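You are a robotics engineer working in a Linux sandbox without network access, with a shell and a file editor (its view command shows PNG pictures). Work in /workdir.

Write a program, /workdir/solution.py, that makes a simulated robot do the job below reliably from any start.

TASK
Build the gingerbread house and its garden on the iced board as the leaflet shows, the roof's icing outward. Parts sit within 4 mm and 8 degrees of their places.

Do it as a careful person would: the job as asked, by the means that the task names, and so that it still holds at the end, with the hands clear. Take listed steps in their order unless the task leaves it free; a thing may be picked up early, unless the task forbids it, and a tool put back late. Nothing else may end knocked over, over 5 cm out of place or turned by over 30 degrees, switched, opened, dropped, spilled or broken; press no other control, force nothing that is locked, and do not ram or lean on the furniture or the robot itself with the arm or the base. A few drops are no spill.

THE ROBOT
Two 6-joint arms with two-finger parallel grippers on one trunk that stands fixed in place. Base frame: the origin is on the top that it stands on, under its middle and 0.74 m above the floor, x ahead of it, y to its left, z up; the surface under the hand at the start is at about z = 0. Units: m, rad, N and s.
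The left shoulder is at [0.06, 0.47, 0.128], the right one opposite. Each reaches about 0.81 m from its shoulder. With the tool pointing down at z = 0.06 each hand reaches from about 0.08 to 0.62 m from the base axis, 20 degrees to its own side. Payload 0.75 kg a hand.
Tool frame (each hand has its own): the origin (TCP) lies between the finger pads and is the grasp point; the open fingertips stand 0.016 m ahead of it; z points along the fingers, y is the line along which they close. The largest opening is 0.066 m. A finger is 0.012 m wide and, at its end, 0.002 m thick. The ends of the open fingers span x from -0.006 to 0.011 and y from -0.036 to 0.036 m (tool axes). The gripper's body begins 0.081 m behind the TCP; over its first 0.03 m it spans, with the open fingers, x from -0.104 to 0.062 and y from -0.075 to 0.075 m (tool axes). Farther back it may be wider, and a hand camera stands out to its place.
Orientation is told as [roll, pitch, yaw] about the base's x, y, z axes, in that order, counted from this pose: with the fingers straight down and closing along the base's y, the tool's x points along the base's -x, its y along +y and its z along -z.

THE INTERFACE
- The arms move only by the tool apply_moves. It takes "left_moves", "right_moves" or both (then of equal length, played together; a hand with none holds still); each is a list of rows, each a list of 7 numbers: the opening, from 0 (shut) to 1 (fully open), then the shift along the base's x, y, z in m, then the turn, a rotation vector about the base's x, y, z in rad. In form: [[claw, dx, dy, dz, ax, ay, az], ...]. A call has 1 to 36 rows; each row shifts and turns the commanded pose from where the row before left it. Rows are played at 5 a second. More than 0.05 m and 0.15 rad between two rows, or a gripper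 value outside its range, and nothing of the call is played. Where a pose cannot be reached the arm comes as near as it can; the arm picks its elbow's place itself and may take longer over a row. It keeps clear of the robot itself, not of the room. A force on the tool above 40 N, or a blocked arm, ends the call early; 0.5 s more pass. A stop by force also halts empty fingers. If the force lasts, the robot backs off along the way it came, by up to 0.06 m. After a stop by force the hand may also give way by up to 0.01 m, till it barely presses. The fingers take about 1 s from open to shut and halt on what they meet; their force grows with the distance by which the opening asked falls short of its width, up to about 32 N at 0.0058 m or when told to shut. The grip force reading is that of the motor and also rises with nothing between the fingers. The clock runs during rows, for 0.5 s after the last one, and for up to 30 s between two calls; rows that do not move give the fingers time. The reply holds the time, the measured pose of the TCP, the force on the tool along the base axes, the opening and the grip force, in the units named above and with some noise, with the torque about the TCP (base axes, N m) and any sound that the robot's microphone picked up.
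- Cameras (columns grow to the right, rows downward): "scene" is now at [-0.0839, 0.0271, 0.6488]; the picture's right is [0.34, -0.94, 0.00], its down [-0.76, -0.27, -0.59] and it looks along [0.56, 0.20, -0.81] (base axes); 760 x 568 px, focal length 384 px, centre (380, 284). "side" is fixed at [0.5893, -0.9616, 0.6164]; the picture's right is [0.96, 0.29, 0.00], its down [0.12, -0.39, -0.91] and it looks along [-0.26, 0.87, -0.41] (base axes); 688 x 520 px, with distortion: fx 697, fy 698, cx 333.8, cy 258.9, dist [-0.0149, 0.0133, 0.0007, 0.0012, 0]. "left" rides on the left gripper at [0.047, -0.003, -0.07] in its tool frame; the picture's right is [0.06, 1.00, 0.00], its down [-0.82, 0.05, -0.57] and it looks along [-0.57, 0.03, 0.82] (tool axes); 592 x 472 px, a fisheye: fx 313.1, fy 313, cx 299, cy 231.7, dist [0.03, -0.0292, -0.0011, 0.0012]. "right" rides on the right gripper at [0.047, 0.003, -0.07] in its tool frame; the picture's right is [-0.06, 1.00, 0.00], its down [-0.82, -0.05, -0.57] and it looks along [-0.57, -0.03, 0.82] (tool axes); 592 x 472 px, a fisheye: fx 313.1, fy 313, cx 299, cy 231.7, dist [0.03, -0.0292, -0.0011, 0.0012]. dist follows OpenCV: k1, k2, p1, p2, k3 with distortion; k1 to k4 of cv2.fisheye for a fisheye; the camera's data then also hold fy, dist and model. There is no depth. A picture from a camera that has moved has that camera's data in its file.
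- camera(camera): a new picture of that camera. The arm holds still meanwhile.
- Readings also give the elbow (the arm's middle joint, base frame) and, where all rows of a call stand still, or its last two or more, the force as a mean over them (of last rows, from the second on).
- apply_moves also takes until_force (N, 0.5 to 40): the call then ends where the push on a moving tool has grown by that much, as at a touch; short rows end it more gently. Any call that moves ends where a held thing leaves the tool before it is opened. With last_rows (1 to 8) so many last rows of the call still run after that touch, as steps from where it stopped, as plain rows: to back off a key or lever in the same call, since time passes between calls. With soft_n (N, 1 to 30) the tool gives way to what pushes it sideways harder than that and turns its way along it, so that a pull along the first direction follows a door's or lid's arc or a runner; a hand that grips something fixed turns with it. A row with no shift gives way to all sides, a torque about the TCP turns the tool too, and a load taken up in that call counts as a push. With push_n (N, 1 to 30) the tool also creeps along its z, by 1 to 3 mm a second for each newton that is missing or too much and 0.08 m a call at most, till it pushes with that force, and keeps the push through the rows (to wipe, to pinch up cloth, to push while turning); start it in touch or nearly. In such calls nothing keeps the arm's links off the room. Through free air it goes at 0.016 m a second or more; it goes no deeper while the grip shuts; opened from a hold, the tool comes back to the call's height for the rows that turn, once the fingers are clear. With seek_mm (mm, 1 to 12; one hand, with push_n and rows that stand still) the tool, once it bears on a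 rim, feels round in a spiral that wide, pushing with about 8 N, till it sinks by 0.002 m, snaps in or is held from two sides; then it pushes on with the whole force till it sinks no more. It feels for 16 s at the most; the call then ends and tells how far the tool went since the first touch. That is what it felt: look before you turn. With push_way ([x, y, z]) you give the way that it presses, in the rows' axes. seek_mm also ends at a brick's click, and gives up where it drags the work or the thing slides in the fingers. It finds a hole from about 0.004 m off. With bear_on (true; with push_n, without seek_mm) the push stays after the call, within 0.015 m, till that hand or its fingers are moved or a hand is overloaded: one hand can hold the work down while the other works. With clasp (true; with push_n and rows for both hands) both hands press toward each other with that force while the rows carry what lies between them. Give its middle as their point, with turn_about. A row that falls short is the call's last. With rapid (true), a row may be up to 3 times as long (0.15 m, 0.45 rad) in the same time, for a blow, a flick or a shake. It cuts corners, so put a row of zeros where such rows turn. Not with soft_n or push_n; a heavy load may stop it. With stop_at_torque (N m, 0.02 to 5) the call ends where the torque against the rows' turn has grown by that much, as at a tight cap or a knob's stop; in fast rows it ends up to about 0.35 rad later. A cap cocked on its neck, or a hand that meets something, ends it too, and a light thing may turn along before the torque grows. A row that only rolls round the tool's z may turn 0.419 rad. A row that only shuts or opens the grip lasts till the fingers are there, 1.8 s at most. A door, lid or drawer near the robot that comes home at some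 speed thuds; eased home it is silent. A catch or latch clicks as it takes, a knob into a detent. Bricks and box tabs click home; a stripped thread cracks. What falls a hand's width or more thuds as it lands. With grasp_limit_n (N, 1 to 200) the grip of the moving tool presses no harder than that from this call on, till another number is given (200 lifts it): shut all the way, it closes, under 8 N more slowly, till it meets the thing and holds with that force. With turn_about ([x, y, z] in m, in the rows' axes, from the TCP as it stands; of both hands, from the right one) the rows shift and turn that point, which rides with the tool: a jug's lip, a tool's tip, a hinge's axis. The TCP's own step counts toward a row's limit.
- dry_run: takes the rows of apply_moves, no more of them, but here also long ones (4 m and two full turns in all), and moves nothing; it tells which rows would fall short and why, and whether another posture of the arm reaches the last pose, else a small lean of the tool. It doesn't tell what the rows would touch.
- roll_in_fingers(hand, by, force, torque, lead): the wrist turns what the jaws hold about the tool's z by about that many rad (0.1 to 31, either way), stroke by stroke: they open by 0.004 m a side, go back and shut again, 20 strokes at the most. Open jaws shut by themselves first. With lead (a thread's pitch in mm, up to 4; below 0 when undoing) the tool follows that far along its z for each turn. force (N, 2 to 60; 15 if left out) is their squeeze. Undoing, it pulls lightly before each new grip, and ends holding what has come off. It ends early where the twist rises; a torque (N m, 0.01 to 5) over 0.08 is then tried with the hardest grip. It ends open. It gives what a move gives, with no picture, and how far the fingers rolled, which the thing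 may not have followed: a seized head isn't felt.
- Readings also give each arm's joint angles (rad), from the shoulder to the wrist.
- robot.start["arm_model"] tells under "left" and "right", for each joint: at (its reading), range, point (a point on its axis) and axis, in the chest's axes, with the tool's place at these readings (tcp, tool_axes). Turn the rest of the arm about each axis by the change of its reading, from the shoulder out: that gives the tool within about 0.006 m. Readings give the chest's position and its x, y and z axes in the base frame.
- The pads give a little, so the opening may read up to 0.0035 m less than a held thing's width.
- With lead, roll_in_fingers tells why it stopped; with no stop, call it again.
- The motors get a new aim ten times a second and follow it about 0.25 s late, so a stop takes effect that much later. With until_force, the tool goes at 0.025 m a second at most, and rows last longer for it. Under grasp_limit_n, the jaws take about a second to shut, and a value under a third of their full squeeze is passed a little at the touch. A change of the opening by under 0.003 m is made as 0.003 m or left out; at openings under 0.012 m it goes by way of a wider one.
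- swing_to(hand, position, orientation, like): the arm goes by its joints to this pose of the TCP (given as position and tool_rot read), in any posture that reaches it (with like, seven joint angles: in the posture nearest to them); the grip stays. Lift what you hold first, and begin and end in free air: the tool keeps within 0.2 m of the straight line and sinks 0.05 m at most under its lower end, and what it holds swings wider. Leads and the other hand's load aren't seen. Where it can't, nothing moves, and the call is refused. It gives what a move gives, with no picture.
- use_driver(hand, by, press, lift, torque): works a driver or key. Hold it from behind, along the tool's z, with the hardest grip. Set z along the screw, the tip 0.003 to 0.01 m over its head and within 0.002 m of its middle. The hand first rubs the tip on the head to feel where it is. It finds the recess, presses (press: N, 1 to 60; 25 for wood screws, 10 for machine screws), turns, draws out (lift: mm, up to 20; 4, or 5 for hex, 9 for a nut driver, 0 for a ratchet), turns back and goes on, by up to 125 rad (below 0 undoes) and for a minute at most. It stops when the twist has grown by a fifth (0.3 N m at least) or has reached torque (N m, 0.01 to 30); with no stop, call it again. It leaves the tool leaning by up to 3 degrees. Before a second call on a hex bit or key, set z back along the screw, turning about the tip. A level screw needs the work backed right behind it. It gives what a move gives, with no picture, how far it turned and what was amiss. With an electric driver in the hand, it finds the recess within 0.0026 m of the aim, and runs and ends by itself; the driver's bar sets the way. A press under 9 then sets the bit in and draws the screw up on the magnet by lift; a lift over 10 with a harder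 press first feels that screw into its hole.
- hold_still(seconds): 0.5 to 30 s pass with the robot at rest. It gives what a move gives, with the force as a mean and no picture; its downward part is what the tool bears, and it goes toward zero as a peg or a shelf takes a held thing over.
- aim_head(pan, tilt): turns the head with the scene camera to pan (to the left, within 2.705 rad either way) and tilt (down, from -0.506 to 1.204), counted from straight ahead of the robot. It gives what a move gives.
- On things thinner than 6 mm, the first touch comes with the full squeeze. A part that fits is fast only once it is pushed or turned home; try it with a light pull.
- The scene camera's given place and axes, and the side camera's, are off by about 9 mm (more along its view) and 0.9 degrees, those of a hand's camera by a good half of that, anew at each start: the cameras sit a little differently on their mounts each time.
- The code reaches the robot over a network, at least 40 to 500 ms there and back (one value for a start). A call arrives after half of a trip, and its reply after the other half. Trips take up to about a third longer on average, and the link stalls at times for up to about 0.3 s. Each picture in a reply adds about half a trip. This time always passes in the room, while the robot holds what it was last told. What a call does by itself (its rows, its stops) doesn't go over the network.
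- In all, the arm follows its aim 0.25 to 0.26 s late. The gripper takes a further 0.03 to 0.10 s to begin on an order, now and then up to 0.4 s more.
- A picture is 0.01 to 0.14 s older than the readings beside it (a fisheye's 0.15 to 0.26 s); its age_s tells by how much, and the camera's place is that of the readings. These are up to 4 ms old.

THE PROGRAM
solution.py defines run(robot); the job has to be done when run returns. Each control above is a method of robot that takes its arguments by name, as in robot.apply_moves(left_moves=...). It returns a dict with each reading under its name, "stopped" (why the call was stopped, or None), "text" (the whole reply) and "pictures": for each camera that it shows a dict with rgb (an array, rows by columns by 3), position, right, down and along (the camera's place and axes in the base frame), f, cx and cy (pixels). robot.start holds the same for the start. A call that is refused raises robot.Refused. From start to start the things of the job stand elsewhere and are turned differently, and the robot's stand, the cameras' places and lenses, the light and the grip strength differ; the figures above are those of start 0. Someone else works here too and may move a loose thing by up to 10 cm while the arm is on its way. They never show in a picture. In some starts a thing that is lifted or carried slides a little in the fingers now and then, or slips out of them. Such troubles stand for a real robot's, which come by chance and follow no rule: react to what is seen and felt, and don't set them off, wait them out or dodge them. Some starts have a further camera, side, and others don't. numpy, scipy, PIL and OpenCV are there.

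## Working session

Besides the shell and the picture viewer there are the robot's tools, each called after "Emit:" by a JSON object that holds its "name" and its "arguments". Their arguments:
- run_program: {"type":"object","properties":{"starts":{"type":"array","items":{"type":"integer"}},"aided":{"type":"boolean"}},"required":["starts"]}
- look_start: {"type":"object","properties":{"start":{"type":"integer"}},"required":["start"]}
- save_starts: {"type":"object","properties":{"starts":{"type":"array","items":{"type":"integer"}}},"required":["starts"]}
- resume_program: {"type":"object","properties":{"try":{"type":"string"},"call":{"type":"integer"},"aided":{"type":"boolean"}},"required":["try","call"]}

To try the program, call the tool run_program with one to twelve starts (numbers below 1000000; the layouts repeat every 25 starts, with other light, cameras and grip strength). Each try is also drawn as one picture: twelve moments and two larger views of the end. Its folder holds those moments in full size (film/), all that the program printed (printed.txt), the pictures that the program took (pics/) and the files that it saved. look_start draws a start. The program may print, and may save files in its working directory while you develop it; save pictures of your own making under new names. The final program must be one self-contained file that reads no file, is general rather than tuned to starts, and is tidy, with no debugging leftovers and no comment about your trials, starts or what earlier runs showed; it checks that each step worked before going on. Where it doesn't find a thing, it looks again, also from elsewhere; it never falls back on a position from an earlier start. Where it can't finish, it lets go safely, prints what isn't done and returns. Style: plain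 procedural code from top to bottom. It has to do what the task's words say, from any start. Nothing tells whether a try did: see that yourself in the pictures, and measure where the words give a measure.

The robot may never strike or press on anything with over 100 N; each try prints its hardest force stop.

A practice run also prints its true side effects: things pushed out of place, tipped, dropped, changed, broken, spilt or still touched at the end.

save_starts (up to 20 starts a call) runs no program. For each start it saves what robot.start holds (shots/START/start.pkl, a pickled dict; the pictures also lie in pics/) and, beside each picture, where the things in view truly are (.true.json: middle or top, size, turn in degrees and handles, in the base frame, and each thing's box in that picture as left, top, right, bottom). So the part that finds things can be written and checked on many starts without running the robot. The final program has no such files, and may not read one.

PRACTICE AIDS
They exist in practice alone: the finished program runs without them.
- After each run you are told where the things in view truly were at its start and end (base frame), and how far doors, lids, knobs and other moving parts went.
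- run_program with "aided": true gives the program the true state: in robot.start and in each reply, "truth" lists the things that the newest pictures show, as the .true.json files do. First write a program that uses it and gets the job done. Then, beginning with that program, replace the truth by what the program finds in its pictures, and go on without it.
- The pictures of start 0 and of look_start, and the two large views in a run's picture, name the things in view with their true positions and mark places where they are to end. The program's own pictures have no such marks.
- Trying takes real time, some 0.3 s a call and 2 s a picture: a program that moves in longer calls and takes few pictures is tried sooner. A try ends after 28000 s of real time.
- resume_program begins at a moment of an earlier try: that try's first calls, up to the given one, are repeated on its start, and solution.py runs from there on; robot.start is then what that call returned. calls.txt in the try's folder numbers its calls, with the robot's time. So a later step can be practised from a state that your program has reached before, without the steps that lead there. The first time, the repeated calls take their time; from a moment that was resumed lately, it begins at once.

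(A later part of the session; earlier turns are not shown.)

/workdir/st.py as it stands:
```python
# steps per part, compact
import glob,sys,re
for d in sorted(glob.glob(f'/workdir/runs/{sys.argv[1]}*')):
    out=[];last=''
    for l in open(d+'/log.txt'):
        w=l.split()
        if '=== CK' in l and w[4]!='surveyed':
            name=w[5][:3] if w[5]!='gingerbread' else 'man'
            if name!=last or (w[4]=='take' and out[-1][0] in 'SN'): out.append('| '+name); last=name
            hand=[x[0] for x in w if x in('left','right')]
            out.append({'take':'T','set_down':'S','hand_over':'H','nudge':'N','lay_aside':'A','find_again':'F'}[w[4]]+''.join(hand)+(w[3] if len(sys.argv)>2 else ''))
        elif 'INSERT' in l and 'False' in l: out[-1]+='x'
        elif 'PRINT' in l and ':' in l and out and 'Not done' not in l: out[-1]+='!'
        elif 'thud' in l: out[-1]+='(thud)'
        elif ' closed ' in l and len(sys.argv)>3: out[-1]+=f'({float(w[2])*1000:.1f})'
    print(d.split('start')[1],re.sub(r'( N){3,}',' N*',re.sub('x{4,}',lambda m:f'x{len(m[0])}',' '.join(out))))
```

Emit:
{"name": "run_program", "arguments": {"starts": [8421,8505,8619,8723,8824,8913,9000,9109,9217,9311,9403,9516]}}

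```text
start 8421: the program ran to its end; ended at 1592 s after 699 calls; force stops 0; side effects: none; picture: runs/032_start8421/film.png
truly, at the start (base frame, m): iced house board middle [0.283, 0.221, 0.008], turned -90.0 degrees; gingerbread side wall middle [0.214, 0.465, 0.048], turned -92.0 degrees; gingerbread roof panel middle [0.294, 0.463, 0.05], turned -92.0 degrees; gingerbread door gable middle [0.374, 0.46, 0.07], turned -92.0 degrees; lower tree half middle [0.316, -0.034, 0.042], turned -86.0 degrees; pointed tree half middle [0.361, -0.031, 0.051], turned -86.0 degrees; gingerbread side wall middle [0.254, 0.464, 0.048], turned -92.0 degrees; gingerbread roof panel middle [0.334, 0.461, 0.05], turned -92.0 degrees; gingerbread window gable middle [0.414, 0.459, 0.07], turned -92.0 degrees; lower tree half middle [0.322, -0.118, 0.042], turned -86.0 degrees; pointed tree half middle [0.367, -0.115, 0.051], turned -86.0 degrees; gingerbread man middle [0.271, -0.035, 0.047], turned -86.0 degrees; gingerbread fence middle [0.276, -0.115, 0.034], turned -86.0 degrees; lollipop middle [0.16, -0.07, 0.009], turned 168.0 degrees; lollipop middle [0.456, 0.162, 0.009], turned -78.0 degrees; striped candy stick middle [0.224, -0.082, 0.03], turned -86.0 degrees
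truly, at the end (base frame, m): iced house board middle [0.283, 0.221, 0.008], turned -90.0 degrees; gingerbread side wall middle [0.315, 0.264, 0.048], turned -180.0 degrees; gingerbread roof panel middle [0.314, 0.253, 0.114], turned 180.0 degrees; gingerbread door gable middle [0.272, 0.22, 0.078], turned 90.0 degrees; lower tree half middle [0.304, 0.327, 0.037], turned -90.0 degrees; pointed tree half middle [0.304, 0.327, 0.054], turned 180.0 degrees; gingerbread side wall middle [0.315, 0.177, 0.048], turned -180.0 degrees; gingerbread roof panel middle [0.314, 0.187, 0.114], turned 0.0 degrees; gingerbread window gable middle [0.359, 0.22, 0.078], turned -90.0 degrees; lower tree half middle [0.303, 0.114, 0.037], turned 91.0 degrees; pointed tree half middle [0.302, 0.114, 0.054], turned 0.0 degrees; gingerbread man middle [0.209, 0.279, 0.043], turned -90.0 degrees; gingerbread fence middle [0.207, 0.162, 0.03], turned 89.0 degrees; lollipop middle [0.211, 0.337, 0.043], turned -37.0 degrees; lollipop middle [0.21, 0.099, 0.043], turned -25.0 degrees; striped candy stick middle [0.314, 0.22, 0.149], turned 180.0 degrees
lower tree half: it didn't go in
fence: it didn't go in
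The house and its garden are built.
calls 699 real 1909 cpu 227 sim 1592.2

start 8505: the program ran to its end; ended at 1459 s after 684 calls; force stops 0; side effects: none; picture: runs/032_start8505/film.png
truly, at the start (base frame, m): iced house board middle [0.303, 0.16, 0.008], turned -86.0 degrees; gingerbread side wall middle [0.236, 0.464, 0.048], turned -93.0 degrees; gingerbread roof panel middle [0.316, 0.46, 0.05], turned -93.0 degrees; gingerbread door gable middle [0.396, 0.456, 0.07], turned -93.0 degrees; lower tree half middle [0.291, -0.12, 0.042], turned -68.0 degrees; pointed tree half middle [0.332, -0.102, 0.051], turned -68.0 degrees; gingerbread side wall middle [0.276, 0.462, 0.048], turned -93.0 degrees; gingerbread roof panel middle [0.356, 0.458, 0.05], turned -93.0 degrees; gingerbread window gable middle [0.436, 0.455, 0.07], turned -93.0 degrees; lower tree half middle [0.323, -0.197, 0.042], turned -68.0 degrees; pointed tree half middle [0.364, -0.18, 0.051], turned -68.0 degrees; gingerbread man middle [0.248, -0.135, 0.047], turned -68.0 degrees; gingerbread fence middle [0.279, -0.209, 0.034], turned -68.0 degrees; lollipop middle [0.457, -0.189, 0.009], turned 12.0 degrees; lollipop middle [0.437, 0.042, 0.009], turned 144.0 degrees; striped candy stick middle [0.219, -0.195, 0.03], turned -68.0 degrees
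truly, at the end (base frame, m): iced house board middle [0.303, 0.16, 0.008], turned -86.0 degrees; gingerbread side wall middle [0.332, 0.206, 0.048], turned 5.0 degrees; gingerbread roof panel middle [0.332, 0.196, 0.115], turned -175.0 degrees; gingerbread door gable middle [0.292, 0.159, 0.078], turned -85.0 degrees; lower tree half middle [0.316, 0.268, 0.037], turned -86.0 degrees; pointed tree half middle [0.316, 0.269, 0.054], turned 4.0 degrees; gingerbread side wall middle [0.339, 0.12, 0.048], turned 5.0 degrees; gingerbread roof panel middle [0.338, 0.13, 0.115], turned 5.0 degrees; gingerbread window gable middle [0.377, 0.167, 0.078], turned -86.0 degrees; lower tree half middle [0.331, 0.054, 0.037], turned 95.0 degrees; pointed tree half middle [0.332, 0.055, 0.054], turned 5.0 degrees; gingerbread man middle [0.225, 0.212, 0.043], turned -86.0 degrees; gingerbread fence middle [0.234, 0.098, 0.03], turned 95.0 degrees; lollipop middle [0.222, 0.271, 0.043], turned 77.0 degrees; lollipop middle [0.24, 0.033, 0.043], turned -16.0 degrees; striped candy stick middle [0.333, 0.163, 0.149], turned 5.0 degrees
fence: it didn't go in
red lollipop: the fingers didn't get around it
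The house and its garden are built.
calls 684 real 1771 cpu 205 sim 1459.4

start 8619: the program ran to its end; ended at 1461 s after 651 calls; force stops 0; side effects: none; picture: runs/032_start8619/film.png
truly, at the start (base frame, m): iced house board middle [0.359, 0.143, 0.008], turned -88.0 degrees; gingerbread side wall middle [0.209, 0.466, 0.048], turned -101.0 degrees; gingerbread roof panel middle [0.288, 0.45, 0.05], turned -101.0 degrees; gingerbread door gable middle [0.366, 0.435, 0.07], turned -101.0 degrees; lower tree half middle [0.322, -0.104, 0.042], turned -101.0 degrees; pointed tree half middle [0.366, -0.112, 0.051], turned -101.0 degrees; gingerbread side wall middle [0.249, 0.458, 0.048], turned -101.0 degrees; gingerbread roof panel middle [0.327, 0.443, 0.05], turned -101.0 degrees; gingerbread window gable middle [0.406, 0.428, 0.07], turned -101.0 degrees; lower tree half middle [0.306, -0.186, 0.042], turned -101.0 degrees; pointed tree half middle [0.351, -0.195, 0.051], turned -101.0 degrees; gingerbread man middle [0.278, -0.094, 0.047], turned -101.0 degrees; gingerbread fence middle [0.263, -0.172, 0.034], turned -101.0 degrees; lollipop middle [0.148, -0.141, 0.009], turned -2.0 degrees; lollipop middle [0.445, -0.203, 0.009], turned 161.0 degrees; striped candy stick middle [0.221, -0.128, 0.03], turned -101.0 degrees
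truly, at the end (base frame, m): iced house board middle [0.359, 0.143, 0.008], turned -88.0 degrees; gingerbread side wall middle [0.39, 0.187, 0.048], turned -178.0 degrees; gingerbread roof panel middle [0.389, 0.177, 0.114], turned -178.0 degrees; gingerbread door gable middle [0.348, 0.142, 0.078], turned -88.0 degrees; lower tree half middle [0.376, 0.25, 0.037], turned -88.0 degrees; pointed tree half middle [0.375, 0.251, 0.054], turned 2.0 degrees; gingerbread side wall middle [0.393, 0.101, 0.048], turned -178.0 degrees; gingerbread roof panel middle [0.392, 0.11, 0.115], turned 2.0 degrees; gingerbread window gable middle [0.434, 0.145, 0.078], turned -88.0 degrees; lower tree half middle [0.383, 0.036, 0.037], turned -88.0 degrees; pointed tree half middle [0.384, 0.037, 0.054], turned 2.0 degrees; gingerbread man middle [0.282, 0.197, 0.043], turned -87.0 degrees; gingerbread fence middle [0.286, 0.081, 0.03], turned 92.0 degrees; lollipop middle [0.283, 0.256, 0.043], turned -103.0 degrees; lollipop middle [0.292, 0.019, 0.043], turned 60.0 degrees; striped candy stick middle [0.39, 0.144, 0.149], turned 2.0 degrees
The house and its garden are built.
calls 651 real 1727 cpu 212 sim 1461.1

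start 8723: the program ran to its end; ended at 1412 s after 640 calls; force stops 0; side effects: none; picture: runs/032_start8723/film.png
truly, at the start (base frame, m): iced house board middle [0.193, 0.172, 0.008], turned 90.0 degrees; gingerbread side wall middle [0.254, 0.485, 0.048], turned -112.0 degrees; gingerbread roof panel middle [0.329, 0.455, 0.05], turned -112.0 degrees; gingerbread door gable middle [0.403, 0.426, 0.07], turned -112.0 degrees; lower tree half middle [0.293, -0.036, 0.042], turned -86.0 degrees; pointed tree half middle [0.338, -0.033, 0.051], turned -86.0 degrees; gingerbread side wall middle [0.292, 0.47, 0.048], turned -112.0 degrees; gingerbread roof panel middle [0.366, 0.44, 0.05], turned -112.0 degrees; gingerbread window gable middle [0.44, 0.411, 0.07], turned -112.0 degrees; lower tree half middle [0.299, -0.12, 0.042], turned -86.0 degrees; pointed tree half middle [0.344, -0.116, 0.051], turned -86.0 degrees; gingerbread man middle [0.248, -0.037, 0.047], turned -86.0 degrees; gingerbread fence middle [0.254, -0.117, 0.034], turned -86.0 degrees; lollipop middle [0.194, -0.218, 0.009], turned -99.0 degrees; lollipop middle [0.437, 0.196, 0.009], turned -44.0 degrees; striped candy stick middle [0.201, -0.085, 0.03], turned -86.0 degrees
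truly, at the end (base frame, m): iced house board middle [0.193, 0.172, 0.008], turned 90.0 degrees; gingerbread side wall middle [0.161, 0.129, 0.048], turned 180.0 degrees; gingerbread roof panel middle [0.16, 0.139, 0.114], turned 0.0 degrees; gingerbread door gable middle [0.205, 0.172, 0.078], turned 90.0 degrees; lower tree half middle [0.173, 0.065, 0.037], turned -90.0 degrees; pointed tree half middle [0.172, 0.065, 0.054], turned -180.0 degrees; gingerbread side wall middle [0.161, 0.216, 0.048], turned -180.0 degrees; gingerbread roof panel middle [0.16, 0.206, 0.114], turned -180.0 degrees; gingerbread window gable middle [0.117, 0.172, 0.078], turned 90.0 degrees; lower tree half middle [0.171, 0.28, 0.037], turned -90.0 degrees; pointed tree half middle [0.171, 0.279, 0.054], turned -180.0 degrees; gingerbread man middle [0.267, 0.116, 0.043], turned -90.0 degrees; gingerbread fence middle [0.268, 0.231, 0.03], turned -89.0 degrees; lollipop middle [0.266, 0.057, 0.043], turned 135.0 degrees; lollipop middle [0.264, 0.295, 0.043], turned 11.0 degrees; striped candy stick middle [0.162, 0.172, 0.149], turned -180.0 degrees
lower tree half: it didn't go in
pointed tree half: the fingers didn't get around it
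The house and its garden are built.
calls 640 real 1643 cpu 190 sim 1411.8

start 8824: the program ran to its end; ended at 2262 s after 859 calls; force stops 0; side effects: none; picture: runs/032_start8824/film.png
truly, at the start (base frame, m): iced house board middle [0.266, 0.199, 0.008], turned -87.0 degrees; gingerbread side wall middle [0.21, 0.44, 0.048], turned -73.0 degrees; gingerbread roof panel middle [0.287, 0.464, 0.05], turned -73.0 degrees; gingerbread door gable middle [0.363, 0.488, 0.07], turned -73.0 degrees; lower tree half middle [0.298, -0.039, 0.042], turned -102.0 degrees; pointed tree half middle [0.342, -0.048, 0.051], turned -102.0 degrees; gingerbread side wall middle [0.249, 0.452, 0.048], turned -73.0 degrees; gingerbread roof panel middle [0.325, 0.476, 0.05], turned -73.0 degrees; gingerbread window gable middle [0.401, 0.5, 0.07], turned -73.0 degrees; lower tree half middle [0.28, -0.121, 0.042], turned -102.0 degrees; pointed tree half middle [0.325, -0.13, 0.051], turned -102.0 degrees; gingerbread man middle [0.254, -0.028, 0.047], turned -102.0 degrees; gingerbread fence middle [0.238, -0.106, 0.034], turned -102.0 degrees; lollipop middle [0.434, 0.095, 0.009], turned 171.0 degrees; lollipop middle [0.126, 0.031, 0.009], turned -4.0 degrees; striped candy stick middle [0.196, -0.06, 0.03], turned -102.0 degrees
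truly, at the end (base frame, m): iced house board middle [0.266, 0.199, 0.008], turned -87.0 degrees; gingerbread side wall middle [0.296, 0.243, 0.048], turned 3.0 degrees; gingerbread roof panel middle [0.296, 0.234, 0.114], turned -177.0 degrees; gingerbread door gable middle [0.255, 0.198, 0.078], turned -87.0 degrees; lower tree half middle [0.281, 0.306, 0.037], turned -88.0 degrees; pointed tree half middle [0.281, 0.307, 0.054], turned -177.0 degrees; gingerbread side wall middle [0.301, 0.158, 0.048], turned -177.0 degrees; gingerbread roof panel middle [0.301, 0.167, 0.114], turned 3.0 degrees; gingerbread window gable middle [0.341, 0.203, 0.078], turned -87.0 degrees; lower tree half middle [0.292, 0.094, 0.037], turned 93.0 degrees; pointed tree half middle [0.292, 0.093, 0.054], turned 4.0 degrees; gingerbread man middle [0.188, 0.254, 0.043], turned 93.0 degrees; gingerbread fence middle [0.194, 0.137, 0.03], turned 93.0 degrees; lollipop middle [0.188, 0.312, 0.043], turned -177.0 degrees; lollipop middle [0.201, 0.074, 0.043], turned -128.0 degrees; striped candy stick middle [0.298, 0.2, 0.149], turned -177.0 degrees
red lollipop: the fingers missed it
The house and its garden are built.
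calls 859 real 2352 cpu 286 sim 2261.8

start 8913: the program ran to its end; ended at 1550 s after 714 calls; force stops 0; side effects: none; picture: runs/032_start8913/film.png
truly, at the start (base frame, m): iced house board middle [0.173, 0.163, 0.008], turned 93.0 degrees; gingerbread side wall middle [0.201, 0.424, 0.048], turned -91.0 degrees; gingerbread roof panel middle [0.281, 0.422, 0.05], turned -91.0 degrees; gingerbread door gable middle [0.361, 0.42, 0.07], turned -91.0 degrees; lower tree half middle [0.257, -0.1, 0.042], turned -80.0 degrees; pointed tree half middle [0.302, -0.092, 0.051], turned -80.0 degrees; gingerbread side wall middle [0.241, 0.423, 0.048], turned -91.0 degrees; gingerbread roof panel middle [0.321, 0.421, 0.05], turned -91.0 degrees; gingerbread window gable middle [0.401, 0.419, 0.07], turned -91.0 degrees; lower tree half middle [0.272, -0.183, 0.042], turned -80.0 degrees; pointed tree half middle [0.317, -0.175, 0.051], turned -80.0 degrees; gingerbread man middle [0.213, -0.106, 0.047], turned -80.0 degrees; gingerbread fence middle [0.227, -0.185, 0.034], turned -80.0 degrees; lollipop middle [0.398, 0.017, 0.009], turned 111.0 degrees; lollipop middle [0.324, 0.071, 0.009], turned -176.0 degrees; striped candy stick middle [0.171, -0.158, 0.03], turned -80.0 degrees
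truly, at the end (base frame, m): iced house board middle [0.173, 0.163, 0.008], turned 93.0 degrees; gingerbread side wall middle [0.143, 0.118, 0.048], turned 3.0 degrees; gingerbread roof panel middle [0.143, 0.128, 0.114], turned 3.0 degrees; gingerbread door gable middle [0.183, 0.164, 0.078], turned 93.0 degrees; lower tree half middle [0.158, 0.056, 0.037], turned -87.0 degrees; pointed tree half middle [0.159, 0.056, 0.054], turned -177.0 degrees; gingerbread side wall middle [0.138, 0.204, 0.048], turned -177.0 degrees; gingerbread roof panel middle [0.138, 0.195, 0.115], turned -177.0 degrees; gingerbread window gable middle [0.097, 0.159, 0.078], turned -87.0 degrees; lower tree half middle [0.146, 0.269, 0.037], turned 93.0 degrees; pointed tree half middle [0.147, 0.268, 0.054], turned -177.0 degrees; gingerbread man middle [0.251, 0.11, 0.043], turned 93.0 degrees; gingerbread fence middle [0.245, 0.226, 0.03], turned -86.0 degrees; lollipop middle [0.252, 0.051, 0.043], turned -50.0 degrees; lollipop middle [0.238, 0.289, 0.043], turned -179.0 degrees; striped candy stick middle [0.141, 0.161, 0.149], turned 3.0 degrees
lower tree half: it didn't go in
red lollipop: it didn't go in
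The house and its garden are built.
calls 714 real 1865 cpu 220 sim 1549.6

start 9000: the program ran to its end; ended at 1506 s after 633 calls; force stops 0; side effects: none; picture: runs/032_start9000/film.png
truly, at the start (base frame, m): iced house board middle [0.227, 0.148, 0.008], turned 93.0 degrees; gingerbread side wall middle [0.245, 0.432, 0.048], turned -83.0 degrees; gingerbread roof panel middle [0.325, 0.442, 0.05], turned -83.0 degrees; gingerbread door gable middle [0.404, 0.452, 0.07], turned -83.0 degrees; lower tree half middle [0.341, -0.083, 0.042], turned -91.0 degrees; pointed tree half middle [0.386, -0.083, 0.051], turned -91.0 degrees; gingerbread side wall middle [0.285, 0.437, 0.048], turned -83.0 degrees; gingerbread roof panel middle [0.364, 0.447, 0.05], turned -83.0 degrees; gingerbread window gable middle [0.444, 0.458, 0.07], turned -83.0 degrees; lower tree half middle [0.34, -0.167, 0.042], turned -91.0 degrees; pointed tree half middle [0.385, -0.167, 0.051], turned -91.0 degrees; gingerbread man middle [0.296, -0.08, 0.047], turned -91.0 degrees; gingerbread fence middle [0.295, -0.16, 0.034], turned -91.0 degrees; lollipop middle [0.382, 0.071, 0.009], turned 118.0 degrees; lollipop middle [0.494, -0.142, 0.009], turned 35.0 degrees; striped candy stick middle [0.246, -0.124, 0.03], turned -91.0 degrees
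truly, at the end (base frame, m): iced house board middle [0.227, 0.148, 0.008], turned 93.0 degrees; gingerbread side wall middle [0.198, 0.103, 0.048], turned 3.0 degrees; gingerbread roof panel middle [0.198, 0.112, 0.114], turned 3.0 degrees; gingerbread door gable middle [0.239, 0.148, 0.078], turned 93.0 degrees; lower tree half middle [0.212, 0.039, 0.037], turned -87.0 degrees; pointed tree half middle [0.211, 0.038, 0.054], turned -177.0 degrees; gingerbread side wall middle [0.194, 0.189, 0.048], turned -177.0 degrees; gingerbread roof panel middle [0.193, 0.179, 0.114], turned -177.0 degrees; gingerbread window gable middle [0.153, 0.143, 0.078], turned 93.0 degrees; lower tree half middle [0.202, 0.254, 0.037], turned -87.0 degrees; pointed tree half middle [0.202, 0.253, 0.054], turned -177.0 degrees; gingerbread man middle [0.305, 0.094, 0.043], turned 93.0 degrees; gingerbread fence middle [0.299, 0.21, 0.03], turned -87.0 degrees; lollipop middle [0.306, 0.035, 0.043], turned 88.0 degrees; lollipop middle [0.293, 0.273, 0.043], turned 98.0 degrees; striped candy stick middle [0.197, 0.145, 0.149], turned -177.0 degrees
The house and its garden are built.
calls 633 real 1701 cpu 194 sim 1505.5

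start 9109: the program ran to its end; ended at 1514 s after 628 calls; force stops 0; side effects: none; picture: runs/032_start9109/film.png
truly, at the start (base frame, m): iced house board middle [0.33, 0.137, 0.008], turned -90.0 degrees; gingerbread side wall middle [0.234, 0.452, 0.048], turned -114.0 degrees; gingerbread roof panel middle [0.307, 0.42, 0.05], turned -114.0 degrees; gingerbread door gable middle [0.38, 0.387, 0.07], turned -114.0 degrees; lower tree half middle [0.33, -0.063, 0.042], turned -90.0 degrees; pointed tree half middle [0.375, -0.063, 0.051], turned -90.0 degrees; gingerbread side wall middle [0.27, 0.436, 0.048], turned -114.0 degrees; gingerbread roof panel middle [0.343, 0.404, 0.05], turned -114.0 degrees; gingerbread window gable middle [0.417, 0.371, 0.07], turned -114.0 degrees; lower tree half middle [0.33, -0.147, 0.042], turned -90.0 degrees; pointed tree half middle [0.375, -0.147, 0.051], turned -92.0 degrees; gingerbread man middle [0.285, -0.061, 0.047], turned -90.0 degrees; gingerbread fence middle [0.285, -0.141, 0.034], turned -90.0 degrees; lollipop middle [0.185, 0.057, 0.009], turned 170.0 degrees; lollipop middle [0.386, -0.199, 0.02], turned 178.0 degrees; striped candy stick middle [0.235, -0.105, 0.03], turned -90.0 degrees
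truly, at the end (base frame, m): iced house board middle [0.33, 0.137, 0.008], turned -90.0 degrees; gingerbread side wall middle [0.363, 0.179, 0.048], turned 180.0 degrees; gingerbread roof panel middle [0.362, 0.17, 0.115], turned 180.0 degrees; gingerbread door gable middle [0.319, 0.136, 0.078], turned 90.0 degrees; lower tree half middle [0.351, 0.243, 0.037], turned -91.0 degrees; pointed tree half middle [0.35, 0.244, 0.054], turned 0.0 degrees; gingerbread side wall middle [0.361, 0.093, 0.048], turned 0.0 degrees; gingerbread roof panel middle [0.362, 0.103, 0.115], turned 0.0 degrees; gingerbread window gable middle [0.405, 0.136, 0.078], turned -90.0 degrees; lower tree half middle [0.35, 0.03, 0.037], turned 89.0 degrees; pointed tree half middle [0.35, 0.029, 0.054], turned -1.0 degrees; gingerbread man middle [0.255, 0.196, 0.043], turned -90.0 degrees; gingerbread fence middle [0.255, 0.08, 0.03], turned 89.0 degrees; lollipop middle [0.26, 0.253, 0.043], turned 16.0 degrees; lollipop middle [0.257, 0.016, 0.043], turned 113.0 degrees; striped candy stick middle [0.362, 0.136, 0.149], turned 180.0 degrees
side wall: it didn't go in
The house and its garden are built.
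calls 628 real 1781 cpu 197 sim 1513.4

start 9217: the program ran to its end; ended at 1400 s after 607 calls; force stops 0; side effects: none; picture: runs/032_start9217/film.png
truly, at the start (base frame, m): iced house board middle [0.292, 0.142, 0.008], turned -88.0 degrees; gingerbread side wall middle [0.249, 0.481, 0.048], turned -106.0 degrees; gingerbread roof panel middle [0.326, 0.46, 0.05], turned -106.0 degrees; gingerbread door gable middle [0.403, 0.439, 0.07], turned -106.0 degrees; lower tree half middle [0.246, -0.078, 0.042], turned -83.0 degrees; pointed tree half middle [0.29, -0.073, 0.051], turned -83.0 degrees; gingerbread side wall middle [0.287, 0.471, 0.048], turned -106.0 degrees; gingerbread roof panel middle [0.364, 0.449, 0.05], turned -106.0 degrees; gingerbread window gable middle [0.442, 0.428, 0.07], turned -106.0 degrees; lower tree half middle [0.255, -0.161, 0.042], turned -83.0 degrees; pointed tree half middle [0.3, -0.156, 0.051], turned -83.0 degrees; gingerbread man middle [0.201, -0.081, 0.047], turned -83.0 degrees; gingerbread fence middle [0.21, -0.16, 0.034], turned -83.0 degrees; lollipop middle [0.309, 0.256, 0.025], turned -24.0 degrees; lollipop middle [0.406, -0.01, 0.009], turned -41.0 degrees; striped candy stick middle [0.156, -0.13, 0.03], turned -83.0 degrees
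truly, at the end (base frame, m): iced house board middle [0.292, 0.142, 0.008], turned -88.0 degrees; gingerbread side wall middle [0.323, 0.186, 0.048], turned 2.0 degrees; gingerbread roof panel middle [0.323, 0.176, 0.115], turned -179.0 degrees; gingerbread door gable middle [0.281, 0.141, 0.078], turned 92.0 degrees; lower tree half middle [0.308, 0.25, 0.037], turned -88.0 degrees; pointed tree half middle [0.308, 0.249, 0.054], turned -178.0 degrees; gingerbread side wall middle [0.325, 0.1, 0.048], turned -178.0 degrees; gingerbread roof panel middle [0.326, 0.109, 0.115], turned 1.0 degrees; gingerbread window gable middle [0.368, 0.143, 0.078], turned 92.0 degrees; lower tree half middle [0.315, 0.036, 0.037], turned 93.0 degrees; pointed tree half middle [0.315, 0.036, 0.054], turned 2.0 degrees; gingerbread man middle [0.214, 0.197, 0.043], turned -88.0 degrees; gingerbread fence middle [0.219, 0.081, 0.03], turned 92.0 degrees; lollipop middle [0.216, 0.255, 0.043], turned -21.0 degrees; lollipop middle [0.223, 0.017, 0.043], turned -59.0 degrees; striped candy stick middle [0.323, 0.142, 0.149], turned -179.0 degrees
The house and its garden are built.
calls 607 real 1691 cpu 208 sim 1400.0

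start 9311: the program ran to its end; ended at 1315 s after 619 calls; force stops 0; side effects: none; picture: runs/032_start9311/film.png
truly, at the start (base frame, m): iced house board middle [0.3, 0.208, 0.008], turned 5.0 degrees; gingerbread side wall middle [0.197, 0.474, 0.048], turned -75.0 degrees; gingerbread roof panel middle [0.274, 0.495, 0.05], turned -75.0 degrees; gingerbread door gable middle [0.352, 0.515, 0.07], turned -75.0 degrees; lower tree half middle [0.237, -0.047, 0.042], turned -84.0 degrees; pointed tree half middle [0.282, -0.042, 0.051], turned -84.0 degrees; gingerbread side wall middle [0.236, 0.484, 0.048], turned -75.0 degrees; gingerbread roof panel middle [0.313, 0.505, 0.05], turned -75.0 degrees; gingerbread window gable middle [0.39, 0.525, 0.07], turned -75.0 degrees; lower tree half middle [0.246, -0.13, 0.042], turned -84.0 degrees; pointed tree half middle [0.29, -0.126, 0.051], turned -84.0 degrees; gingerbread man middle [0.192, -0.049, 0.047], turned -84.0 degrees; gingerbread fence middle [0.2, -0.129, 0.034], turned -84.0 degrees; lollipop middle [0.455, -0.196, 0.009], turned -142.0 degrees; lollipop middle [0.402, -0.173, 0.009], turned -97.0 degrees; striped candy stick middle [0.147, -0.098, 0.03], turned -84.0 degrees
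truly, at the end (base frame, m): iced house board middle [0.3, 0.208, 0.008], turned 5.0 degrees; gingerbread side wall middle [0.254, 0.235, 0.048], turned -85.0 degrees; gingerbread roof panel middle [0.263, 0.235, 0.114], turned -85.0 degrees; gingerbread door gable middle [0.3, 0.197, 0.078], turned -175.0 degrees; lower tree half middle [0.19, 0.217, 0.037], turned 5.0 degrees; pointed tree half middle [0.191, 0.217, 0.054], turned -84.0 degrees; gingerbread side wall middle [0.339, 0.243, 0.048], turned 94.0 degrees; gingerbread roof panel middle [0.33, 0.242, 0.114], turned 95.0 degrees; gingerbread window gable middle [0.293, 0.282, 0.078], turned -174.0 degrees; lower tree half middle [0.403, 0.239, 0.037], turned -174.0 degrees; pointed tree half middle [0.404, 0.238, 0.054], turned 95.0 degrees; gingerbread man middle [0.248, 0.129, 0.043], turned 5.0 degrees; gingerbread fence middle [0.364, 0.138, 0.03], turned -174.0 degrees; lollipop middle [0.191, 0.125, 0.043], turned 108.0 degrees; lollipop middle [0.428, 0.148, 0.043], turned 174.0 degrees; striped candy stick middle [0.296, 0.241, 0.149], turned -85.0 degrees
red lollipop: it didn't go in
The house and its garden are built.
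calls 619 real 1556 cpu 177 sim 1314.8

start 9403: the program ran to its end; ended at 1532 s after 677 calls; force stops 0; side effects: none; picture: runs/032_start9403/film.png
truly, at the start (base frame, m): iced house board middle [0.333, 0.166, 0.008], turned -89.0 degrees; gingerbread side wall middle [0.265, 0.458, 0.048], turned -97.0 degrees; gingerbread roof panel middle [0.344, 0.448, 0.05], turned -97.0 degrees; gingerbread door gable middle [0.424, 0.439, 0.07], turned -97.0 degrees; lower tree half middle [0.34, -0.104, 0.042], turned -86.0 degrees; pointed tree half middle [0.385, -0.1, 0.051], turned -86.0 degrees; gingerbread side wall middle [0.305, 0.453, 0.048], turned -97.0 degrees; gingerbread roof panel middle [0.384, 0.444, 0.05], turned -97.0 degrees; gingerbread window gable middle [0.464, 0.434, 0.07], turned -97.0 degrees; lower tree half middle [0.346, -0.187, 0.042], turned -86.0 degrees; pointed tree half middle [0.391, -0.184, 0.051], turned -86.0 degrees; gingerbread man middle [0.295, -0.105, 0.047], turned -86.0 degrees; gingerbread fence middle [0.301, -0.185, 0.034], turned -86.0 degrees; lollipop middle [0.179, 0.163, 0.009], turned -114.0 degrees; lollipop middle [0.4, 0.002, 0.009], turned -43.0 degrees; striped candy stick middle [0.248, -0.152, 0.03], turned -86.0 degrees
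truly, at the end (base frame, m): iced house board middle [0.333, 0.166, 0.008], turned -89.0 degrees; gingerbread side wall middle [0.364, 0.209, 0.048], turned -179.0 degrees; gingerbread roof panel middle [0.366, 0.2, 0.115], turned -180.0 degrees; gingerbread door gable middle [0.322, 0.166, 0.078], turned 91.0 degrees; lower tree half middle [0.351, 0.274, 0.037], turned -89.0 degrees; pointed tree half middle [0.352, 0.273, 0.054], turned 1.0 degrees; gingerbread side wall middle [0.365, 0.123, 0.048], turned 0.0 degrees; gingerbread roof panel middle [0.365, 0.133, 0.114], turned 0.0 degrees; gingerbread window gable middle [0.407, 0.166, 0.078], turned 90.0 degrees; lower tree half middle [0.354, 0.06, 0.037], turned 91.0 degrees; pointed tree half middle [0.354, 0.059, 0.054], turned 1.0 degrees; gingerbread man middle [0.258, 0.222, 0.043], turned -89.0 degrees; gingerbread fence middle [0.258, 0.106, 0.03], turned 91.0 degrees; lollipop middle [0.26, 0.281, 0.043], turned 123.0 degrees; lollipop middle [0.263, 0.043, 0.043], turned -136.0 degrees; striped candy stick middle [0.365, 0.166, 0.149], turned 0.0 degrees
side wall: it didn't go in
lower tree half: it didn't go in
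lower tree half: it didn't go in
The house and its garden are built.
calls 677 real 1780 cpu 207 sim 1531.8

start 9516: the program ran to its end; ended at 1507 s after 673 calls; force stops 0; side effects: none; picture: runs/032_start9516/film.png
truly, at the start (base frame, m): iced house board middle [0.292, 0.243, 0.008], turned -86.0 degrees; gingerbread side wall middle [0.266, 0.527, 0.048], turned -84.0 degrees; gingerbread roof panel middle [0.346, 0.534, 0.05], turned -84.0 degrees; gingerbread door gable middle [0.426, 0.542, 0.07], turned -84.0 degrees; lower tree half middle [0.259, 0.002, 0.042], turned -72.0 degrees; pointed tree half middle [0.302, 0.016, 0.051], turned -72.0 degrees; gingerbread side wall middle [0.306, 0.53, 0.048], turned -84.0 degrees; gingerbread roof panel middle [0.386, 0.538, 0.05], turned -84.0 degrees; gingerbread window gable middle [0.465, 0.546, 0.07], turned -84.0 degrees; lower tree half middle [0.286, -0.078, 0.042], turned -72.0 degrees; pointed tree half middle [0.328, -0.064, 0.051], turned -72.0 degrees; gingerbread man middle [0.216, -0.01, 0.047], turned -72.0 degrees; gingerbread fence middle [0.241, -0.086, 0.034], turned -72.0 degrees; lollipop middle [0.455, 0.123, 0.009], turned 149.0 degrees; lollipop middle [0.467, -0.11, 0.009], turned 4.0 degrees; striped candy stick middle [0.182, -0.068, 0.03], turned -72.0 degrees
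truly, at the end (base frame, m): iced house board middle [0.292, 0.243, 0.008], turned -86.0 degrees; gingerbread side wall middle [0.322, 0.288, 0.048], turned -176.0 degrees; gingerbread roof panel middle [0.32, 0.278, 0.114], turned -176.0 degrees; gingerbread door gable middle [0.281, 0.242, 0.078], turned 94.0 degrees; lower tree half middle [0.305, 0.35, 0.037], turned 92.0 degrees; pointed tree half middle [0.306, 0.351, 0.054], turned 3.0 degrees; gingerbread side wall middle [0.327, 0.202, 0.048], turned 4.0 degrees; gingerbread roof panel middle [0.327, 0.211, 0.114], turned 4.0 degrees; gingerbread window gable middle [0.367, 0.248, 0.078], turned -86.0 degrees; lower tree half middle [0.319, 0.138, 0.037], turned 94.0 degrees; pointed tree half middle [0.319, 0.137, 0.054], turned -176.0 degrees; gingerbread man middle [0.214, 0.296, 0.043], turned -86.0 degrees; gingerbread fence middle [0.222, 0.179, 0.03], turned 94.0 degrees; lollipop middle [0.212, 0.354, 0.043], turned -17.0 degrees; lollipop middle [0.229, 0.116, 0.043], turned 17.0 degrees; striped candy stick middle [0.324, 0.245, 0.149], turned -176.0 degrees
red lollipop: the fingers didn't get around it
The house and its garden are built.
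calls 673 real 1723 cpu 210 sim 1507.3
```

```bash
cd /workdir; ls runs/032_start8421; python3 st.py 032 c; ls *.py
```

```text
calls.txt
ck
film
film.png
log.txt
moves.pkl
pics
printed.txt
solution.py
st
truths.pkl
8421 | sid Tl43 Sl53 | sid Tl76 Sl87 | doo Tl112 Sl123 | win Tl150 Sl161 | roo Tl186 Sl199 | roo Tl221 Sl230 | can Tl252 Sl272 | low Tl293 Sl306 | low Tr354 Sr365x! Sr388 | poi Tl413 Sl428 | poi Tl458 Sl471 | man Tl499 Sl510 | fen Tl535 Sl546x! Sl568 | yel Tl593 H605 Sr626 | red Tl650 Sl664
8505 | sid Tl42 Sl52 | sid Tl77 Sl88 | doo Tl114 Sl125 | win Tl155 Sl165 | roo Tl194 Sl205 | roo Tl228 Sl239 | can Tl258 Sl276 | low Tl298 Sl312 | low Tr335 Sr346 | poi Tl375 Sl387 | poi Tr419 Sr431 | man Tl460 Sl475 | fen Tr499 Sr512x! Sr533 | yel Tr556 Sr568 | red Tr592 H603! H618 Sl641
8619 | sid Tl46 Sl56 | sid Tl78 Sl88 | doo Tl113 Sl124 | win Tl152 Sl163 | roo Tl192 Sl204 | roo Tl225 Sl235 | can Tl256 Sl274 | low Tl291 Sl304 | low Tr338 Sr348 | poi Tl372 Sl385 | poi Tr414 Sr424 | man Tl455 Sl467 | fen Tr489 Sr500 | yel Tr524 H536 Sl558 | red Tr582 H592 Sl612
8723 | sid Tl45 Sl55 | sid Tl79 Sl88 | doo Tl112 Sl123 | win Tl151 Sl161 | roo Tl191 Sl203 | roo Tl224 Sl234 | can Tl258 Sl268 | low Tr289 Sr300x! Sr321 | low Tl344 Sl359 | poi Tl391! Tl405 Sl415 | poi Tl443 Sl458 | man Tl481 Sl497 | fen Tl520 Sl531 | yel Tl555 Sl569 | red Tr590 Sr605
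8824 | sid Tl44 Sl56 | sid Tl80 Sl91 | doo Tl117 Sl127 | win Tl153 Sl163 | roo Tl191 Sl202 | roo Tl225 Sl238 | can Tl262 Sl274 | low Tl297 Sl312 | low Tr345 Sr357 | poi Tl382 Sl397 | poi Tl430 Sl446 | man Tl477 Sl494 | fen Tl520 Sl534 | yel Tr559 Sr570 | red Tl594 Sl607 F631 Tl647 H657 H678! H702 Sl722 F744 Tl758 Sl767 | man Tl808 Sl820
8913 | sid Tl43 Sl53 | sid Tl78 Sl88 | doo Tl108 Sl120 | win Tl149 Sl160 | roo Tl189 Sl200 | roo Tl219 Sl228 | can Tl251 Sl264 | low Tr284 Sr294x! Sr315 | low Tr342 H353 H373 H398 Sl420 | poi Tr446 Sr456 | poi Tl482 Sl495 | man Tr525 Sr535 | fen Tl558 Sl571 | yel Tl595 Sl607 | red Tr629 H640 Sl662x! Sl678
9000 | sid Tl42 Sl52 | sid Tl78 Sl88 | doo Tl111 Sl120 | win Tl151 Sl161 | roo Tl191 Sl201 | roo Tl220 Sl232 | can Tl252 Sl263 | low Tr286 Sr298 | low Tl323 Sl335 | poi Tr367 Sr380 | poi Tl410 Sl422 | man Tl451 Sl465 | fen Tl489 Sl501 | yel Tr523 H536 Sl557 | red Tl578 Sl594
9109 | sid Tl42 Sl51 | sid Tl76 Sl86x! Sl108 | doo Tl130 Sl142 | win Tl174 Sl184 | roo Tl217 Sl227 | roo Tl248 Sl259 | can Tl281 Sl291 | low Tl311 Sl323 | low Tr359 Sr369 | poi Tl395 Sl408 | poi Tr440 Sr451 | man Tl478 Sl493 | fen Tr518 Sr529 | yel Tr551 Sr562 | red Tl583 Sl596
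9217 | red Tl42 A52 | sid Tl58 Sl68 | sid Tl88 Sl98 | doo Tl120 Sl130 | win Tl157 Sl167 | roo Tl196 Sl207 | roo Tl224 Sl234 | can Tl257 Sl276 | low Tl299 Sl310 | low Tr339 Sr351 | poi Tl376 Sl389 | poi Tr419 Sr429 | man Tl453 Sl466 | fen Tr491 Sr501 | yel Tr523 Sr535 | red Tl556 Sl570
9311 | sid Tl45 Sl56 | sid Tl82 Sl92 | doo Tl117 Sl127 | win Tl154 Sl164 | roo Tl192 Sl202 | roo Tl224 Sl234 | can Tl255 Sl268 | low Tl290 Sl301 | low Tl325 Sl336 | poi Tl363 Sl374 | poi Tl404 Sl415 | man Tl443 Sl455 | fen Tl479 Sl494 | yel Tr520 Sr531 | red Tr555 Sr565x! Sr588
9403 | sid Tl45 Sl55 | sid Tl80 Sl92x! Sl114 | doo Tl135 Sl145 | win Tl176 Sl188 | roo Tl217 Sl227 | roo Tl250 Sl261 | can Tl280 Sl291 | low Tl311 Sl322x! Sl343 | low Tr367 Sr377x! Sr398 | poi Tl426 Sl439 | poi Tr470 Sr481 | man Tl512 Sl526 | fen Tr553 Sr565 | yel Tr590 Sr602 | red Tl623 Sl635
9516 | sid Tl41 Sl51 | sid Tl76 Sl87 | doo Tl114 Sl125 | win Tl157 Sl169 | roo Tl195 Sl205 | roo Tl227 Sl237 | can Tl261 Sl277 | low Tl297 Sl309 | low Tl333 Sl346 | poi Tl371 Sl384 | poi Tl414 Sl427 | man Tl456 Sl470 | fen Tr492 Sr503 | yel Tr528 Sr541 | red Tl569 H580 H601! H614 Sl637
ba.py
build.py
cr.py
dev.py
dv.py
e1.py
e2.py
e3.py
e4.py
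e5.py
e6.py
ed.py
exp1.py
exp2.py
exp3.py
exp4.py
exp5.py
exp6.py
explib.py
fing0.py
fing1.py
geo.py
kin0.py
kin1.py
kin2.py
m.py
mont.py
plotj.py
rk.py
shapeba.py
so.py
solution.py
st.py
sv.py
t1.py
t10.py
t2.py
t3.py
t4.py
t5.py
t6.py
t7.py
t8.py
t9.py
tail.py
tb.py
tb2.py
tbody.py
tbody2.py
tbody3.py
tf.py
tfall.py
tfall2.py
tg.py
ti.py
tj.py
tk.py
tl.py
tl2.py
tm.py
tmoved.py
tn.py
tp.py
tp2.py
tp3.py
tq.py
tq2.py
tr.py
tro.py
ts.py
tsag.py
tt.py
tu.py
tv.py
tw.py
tw2.py
tw3.py
tx.py
```

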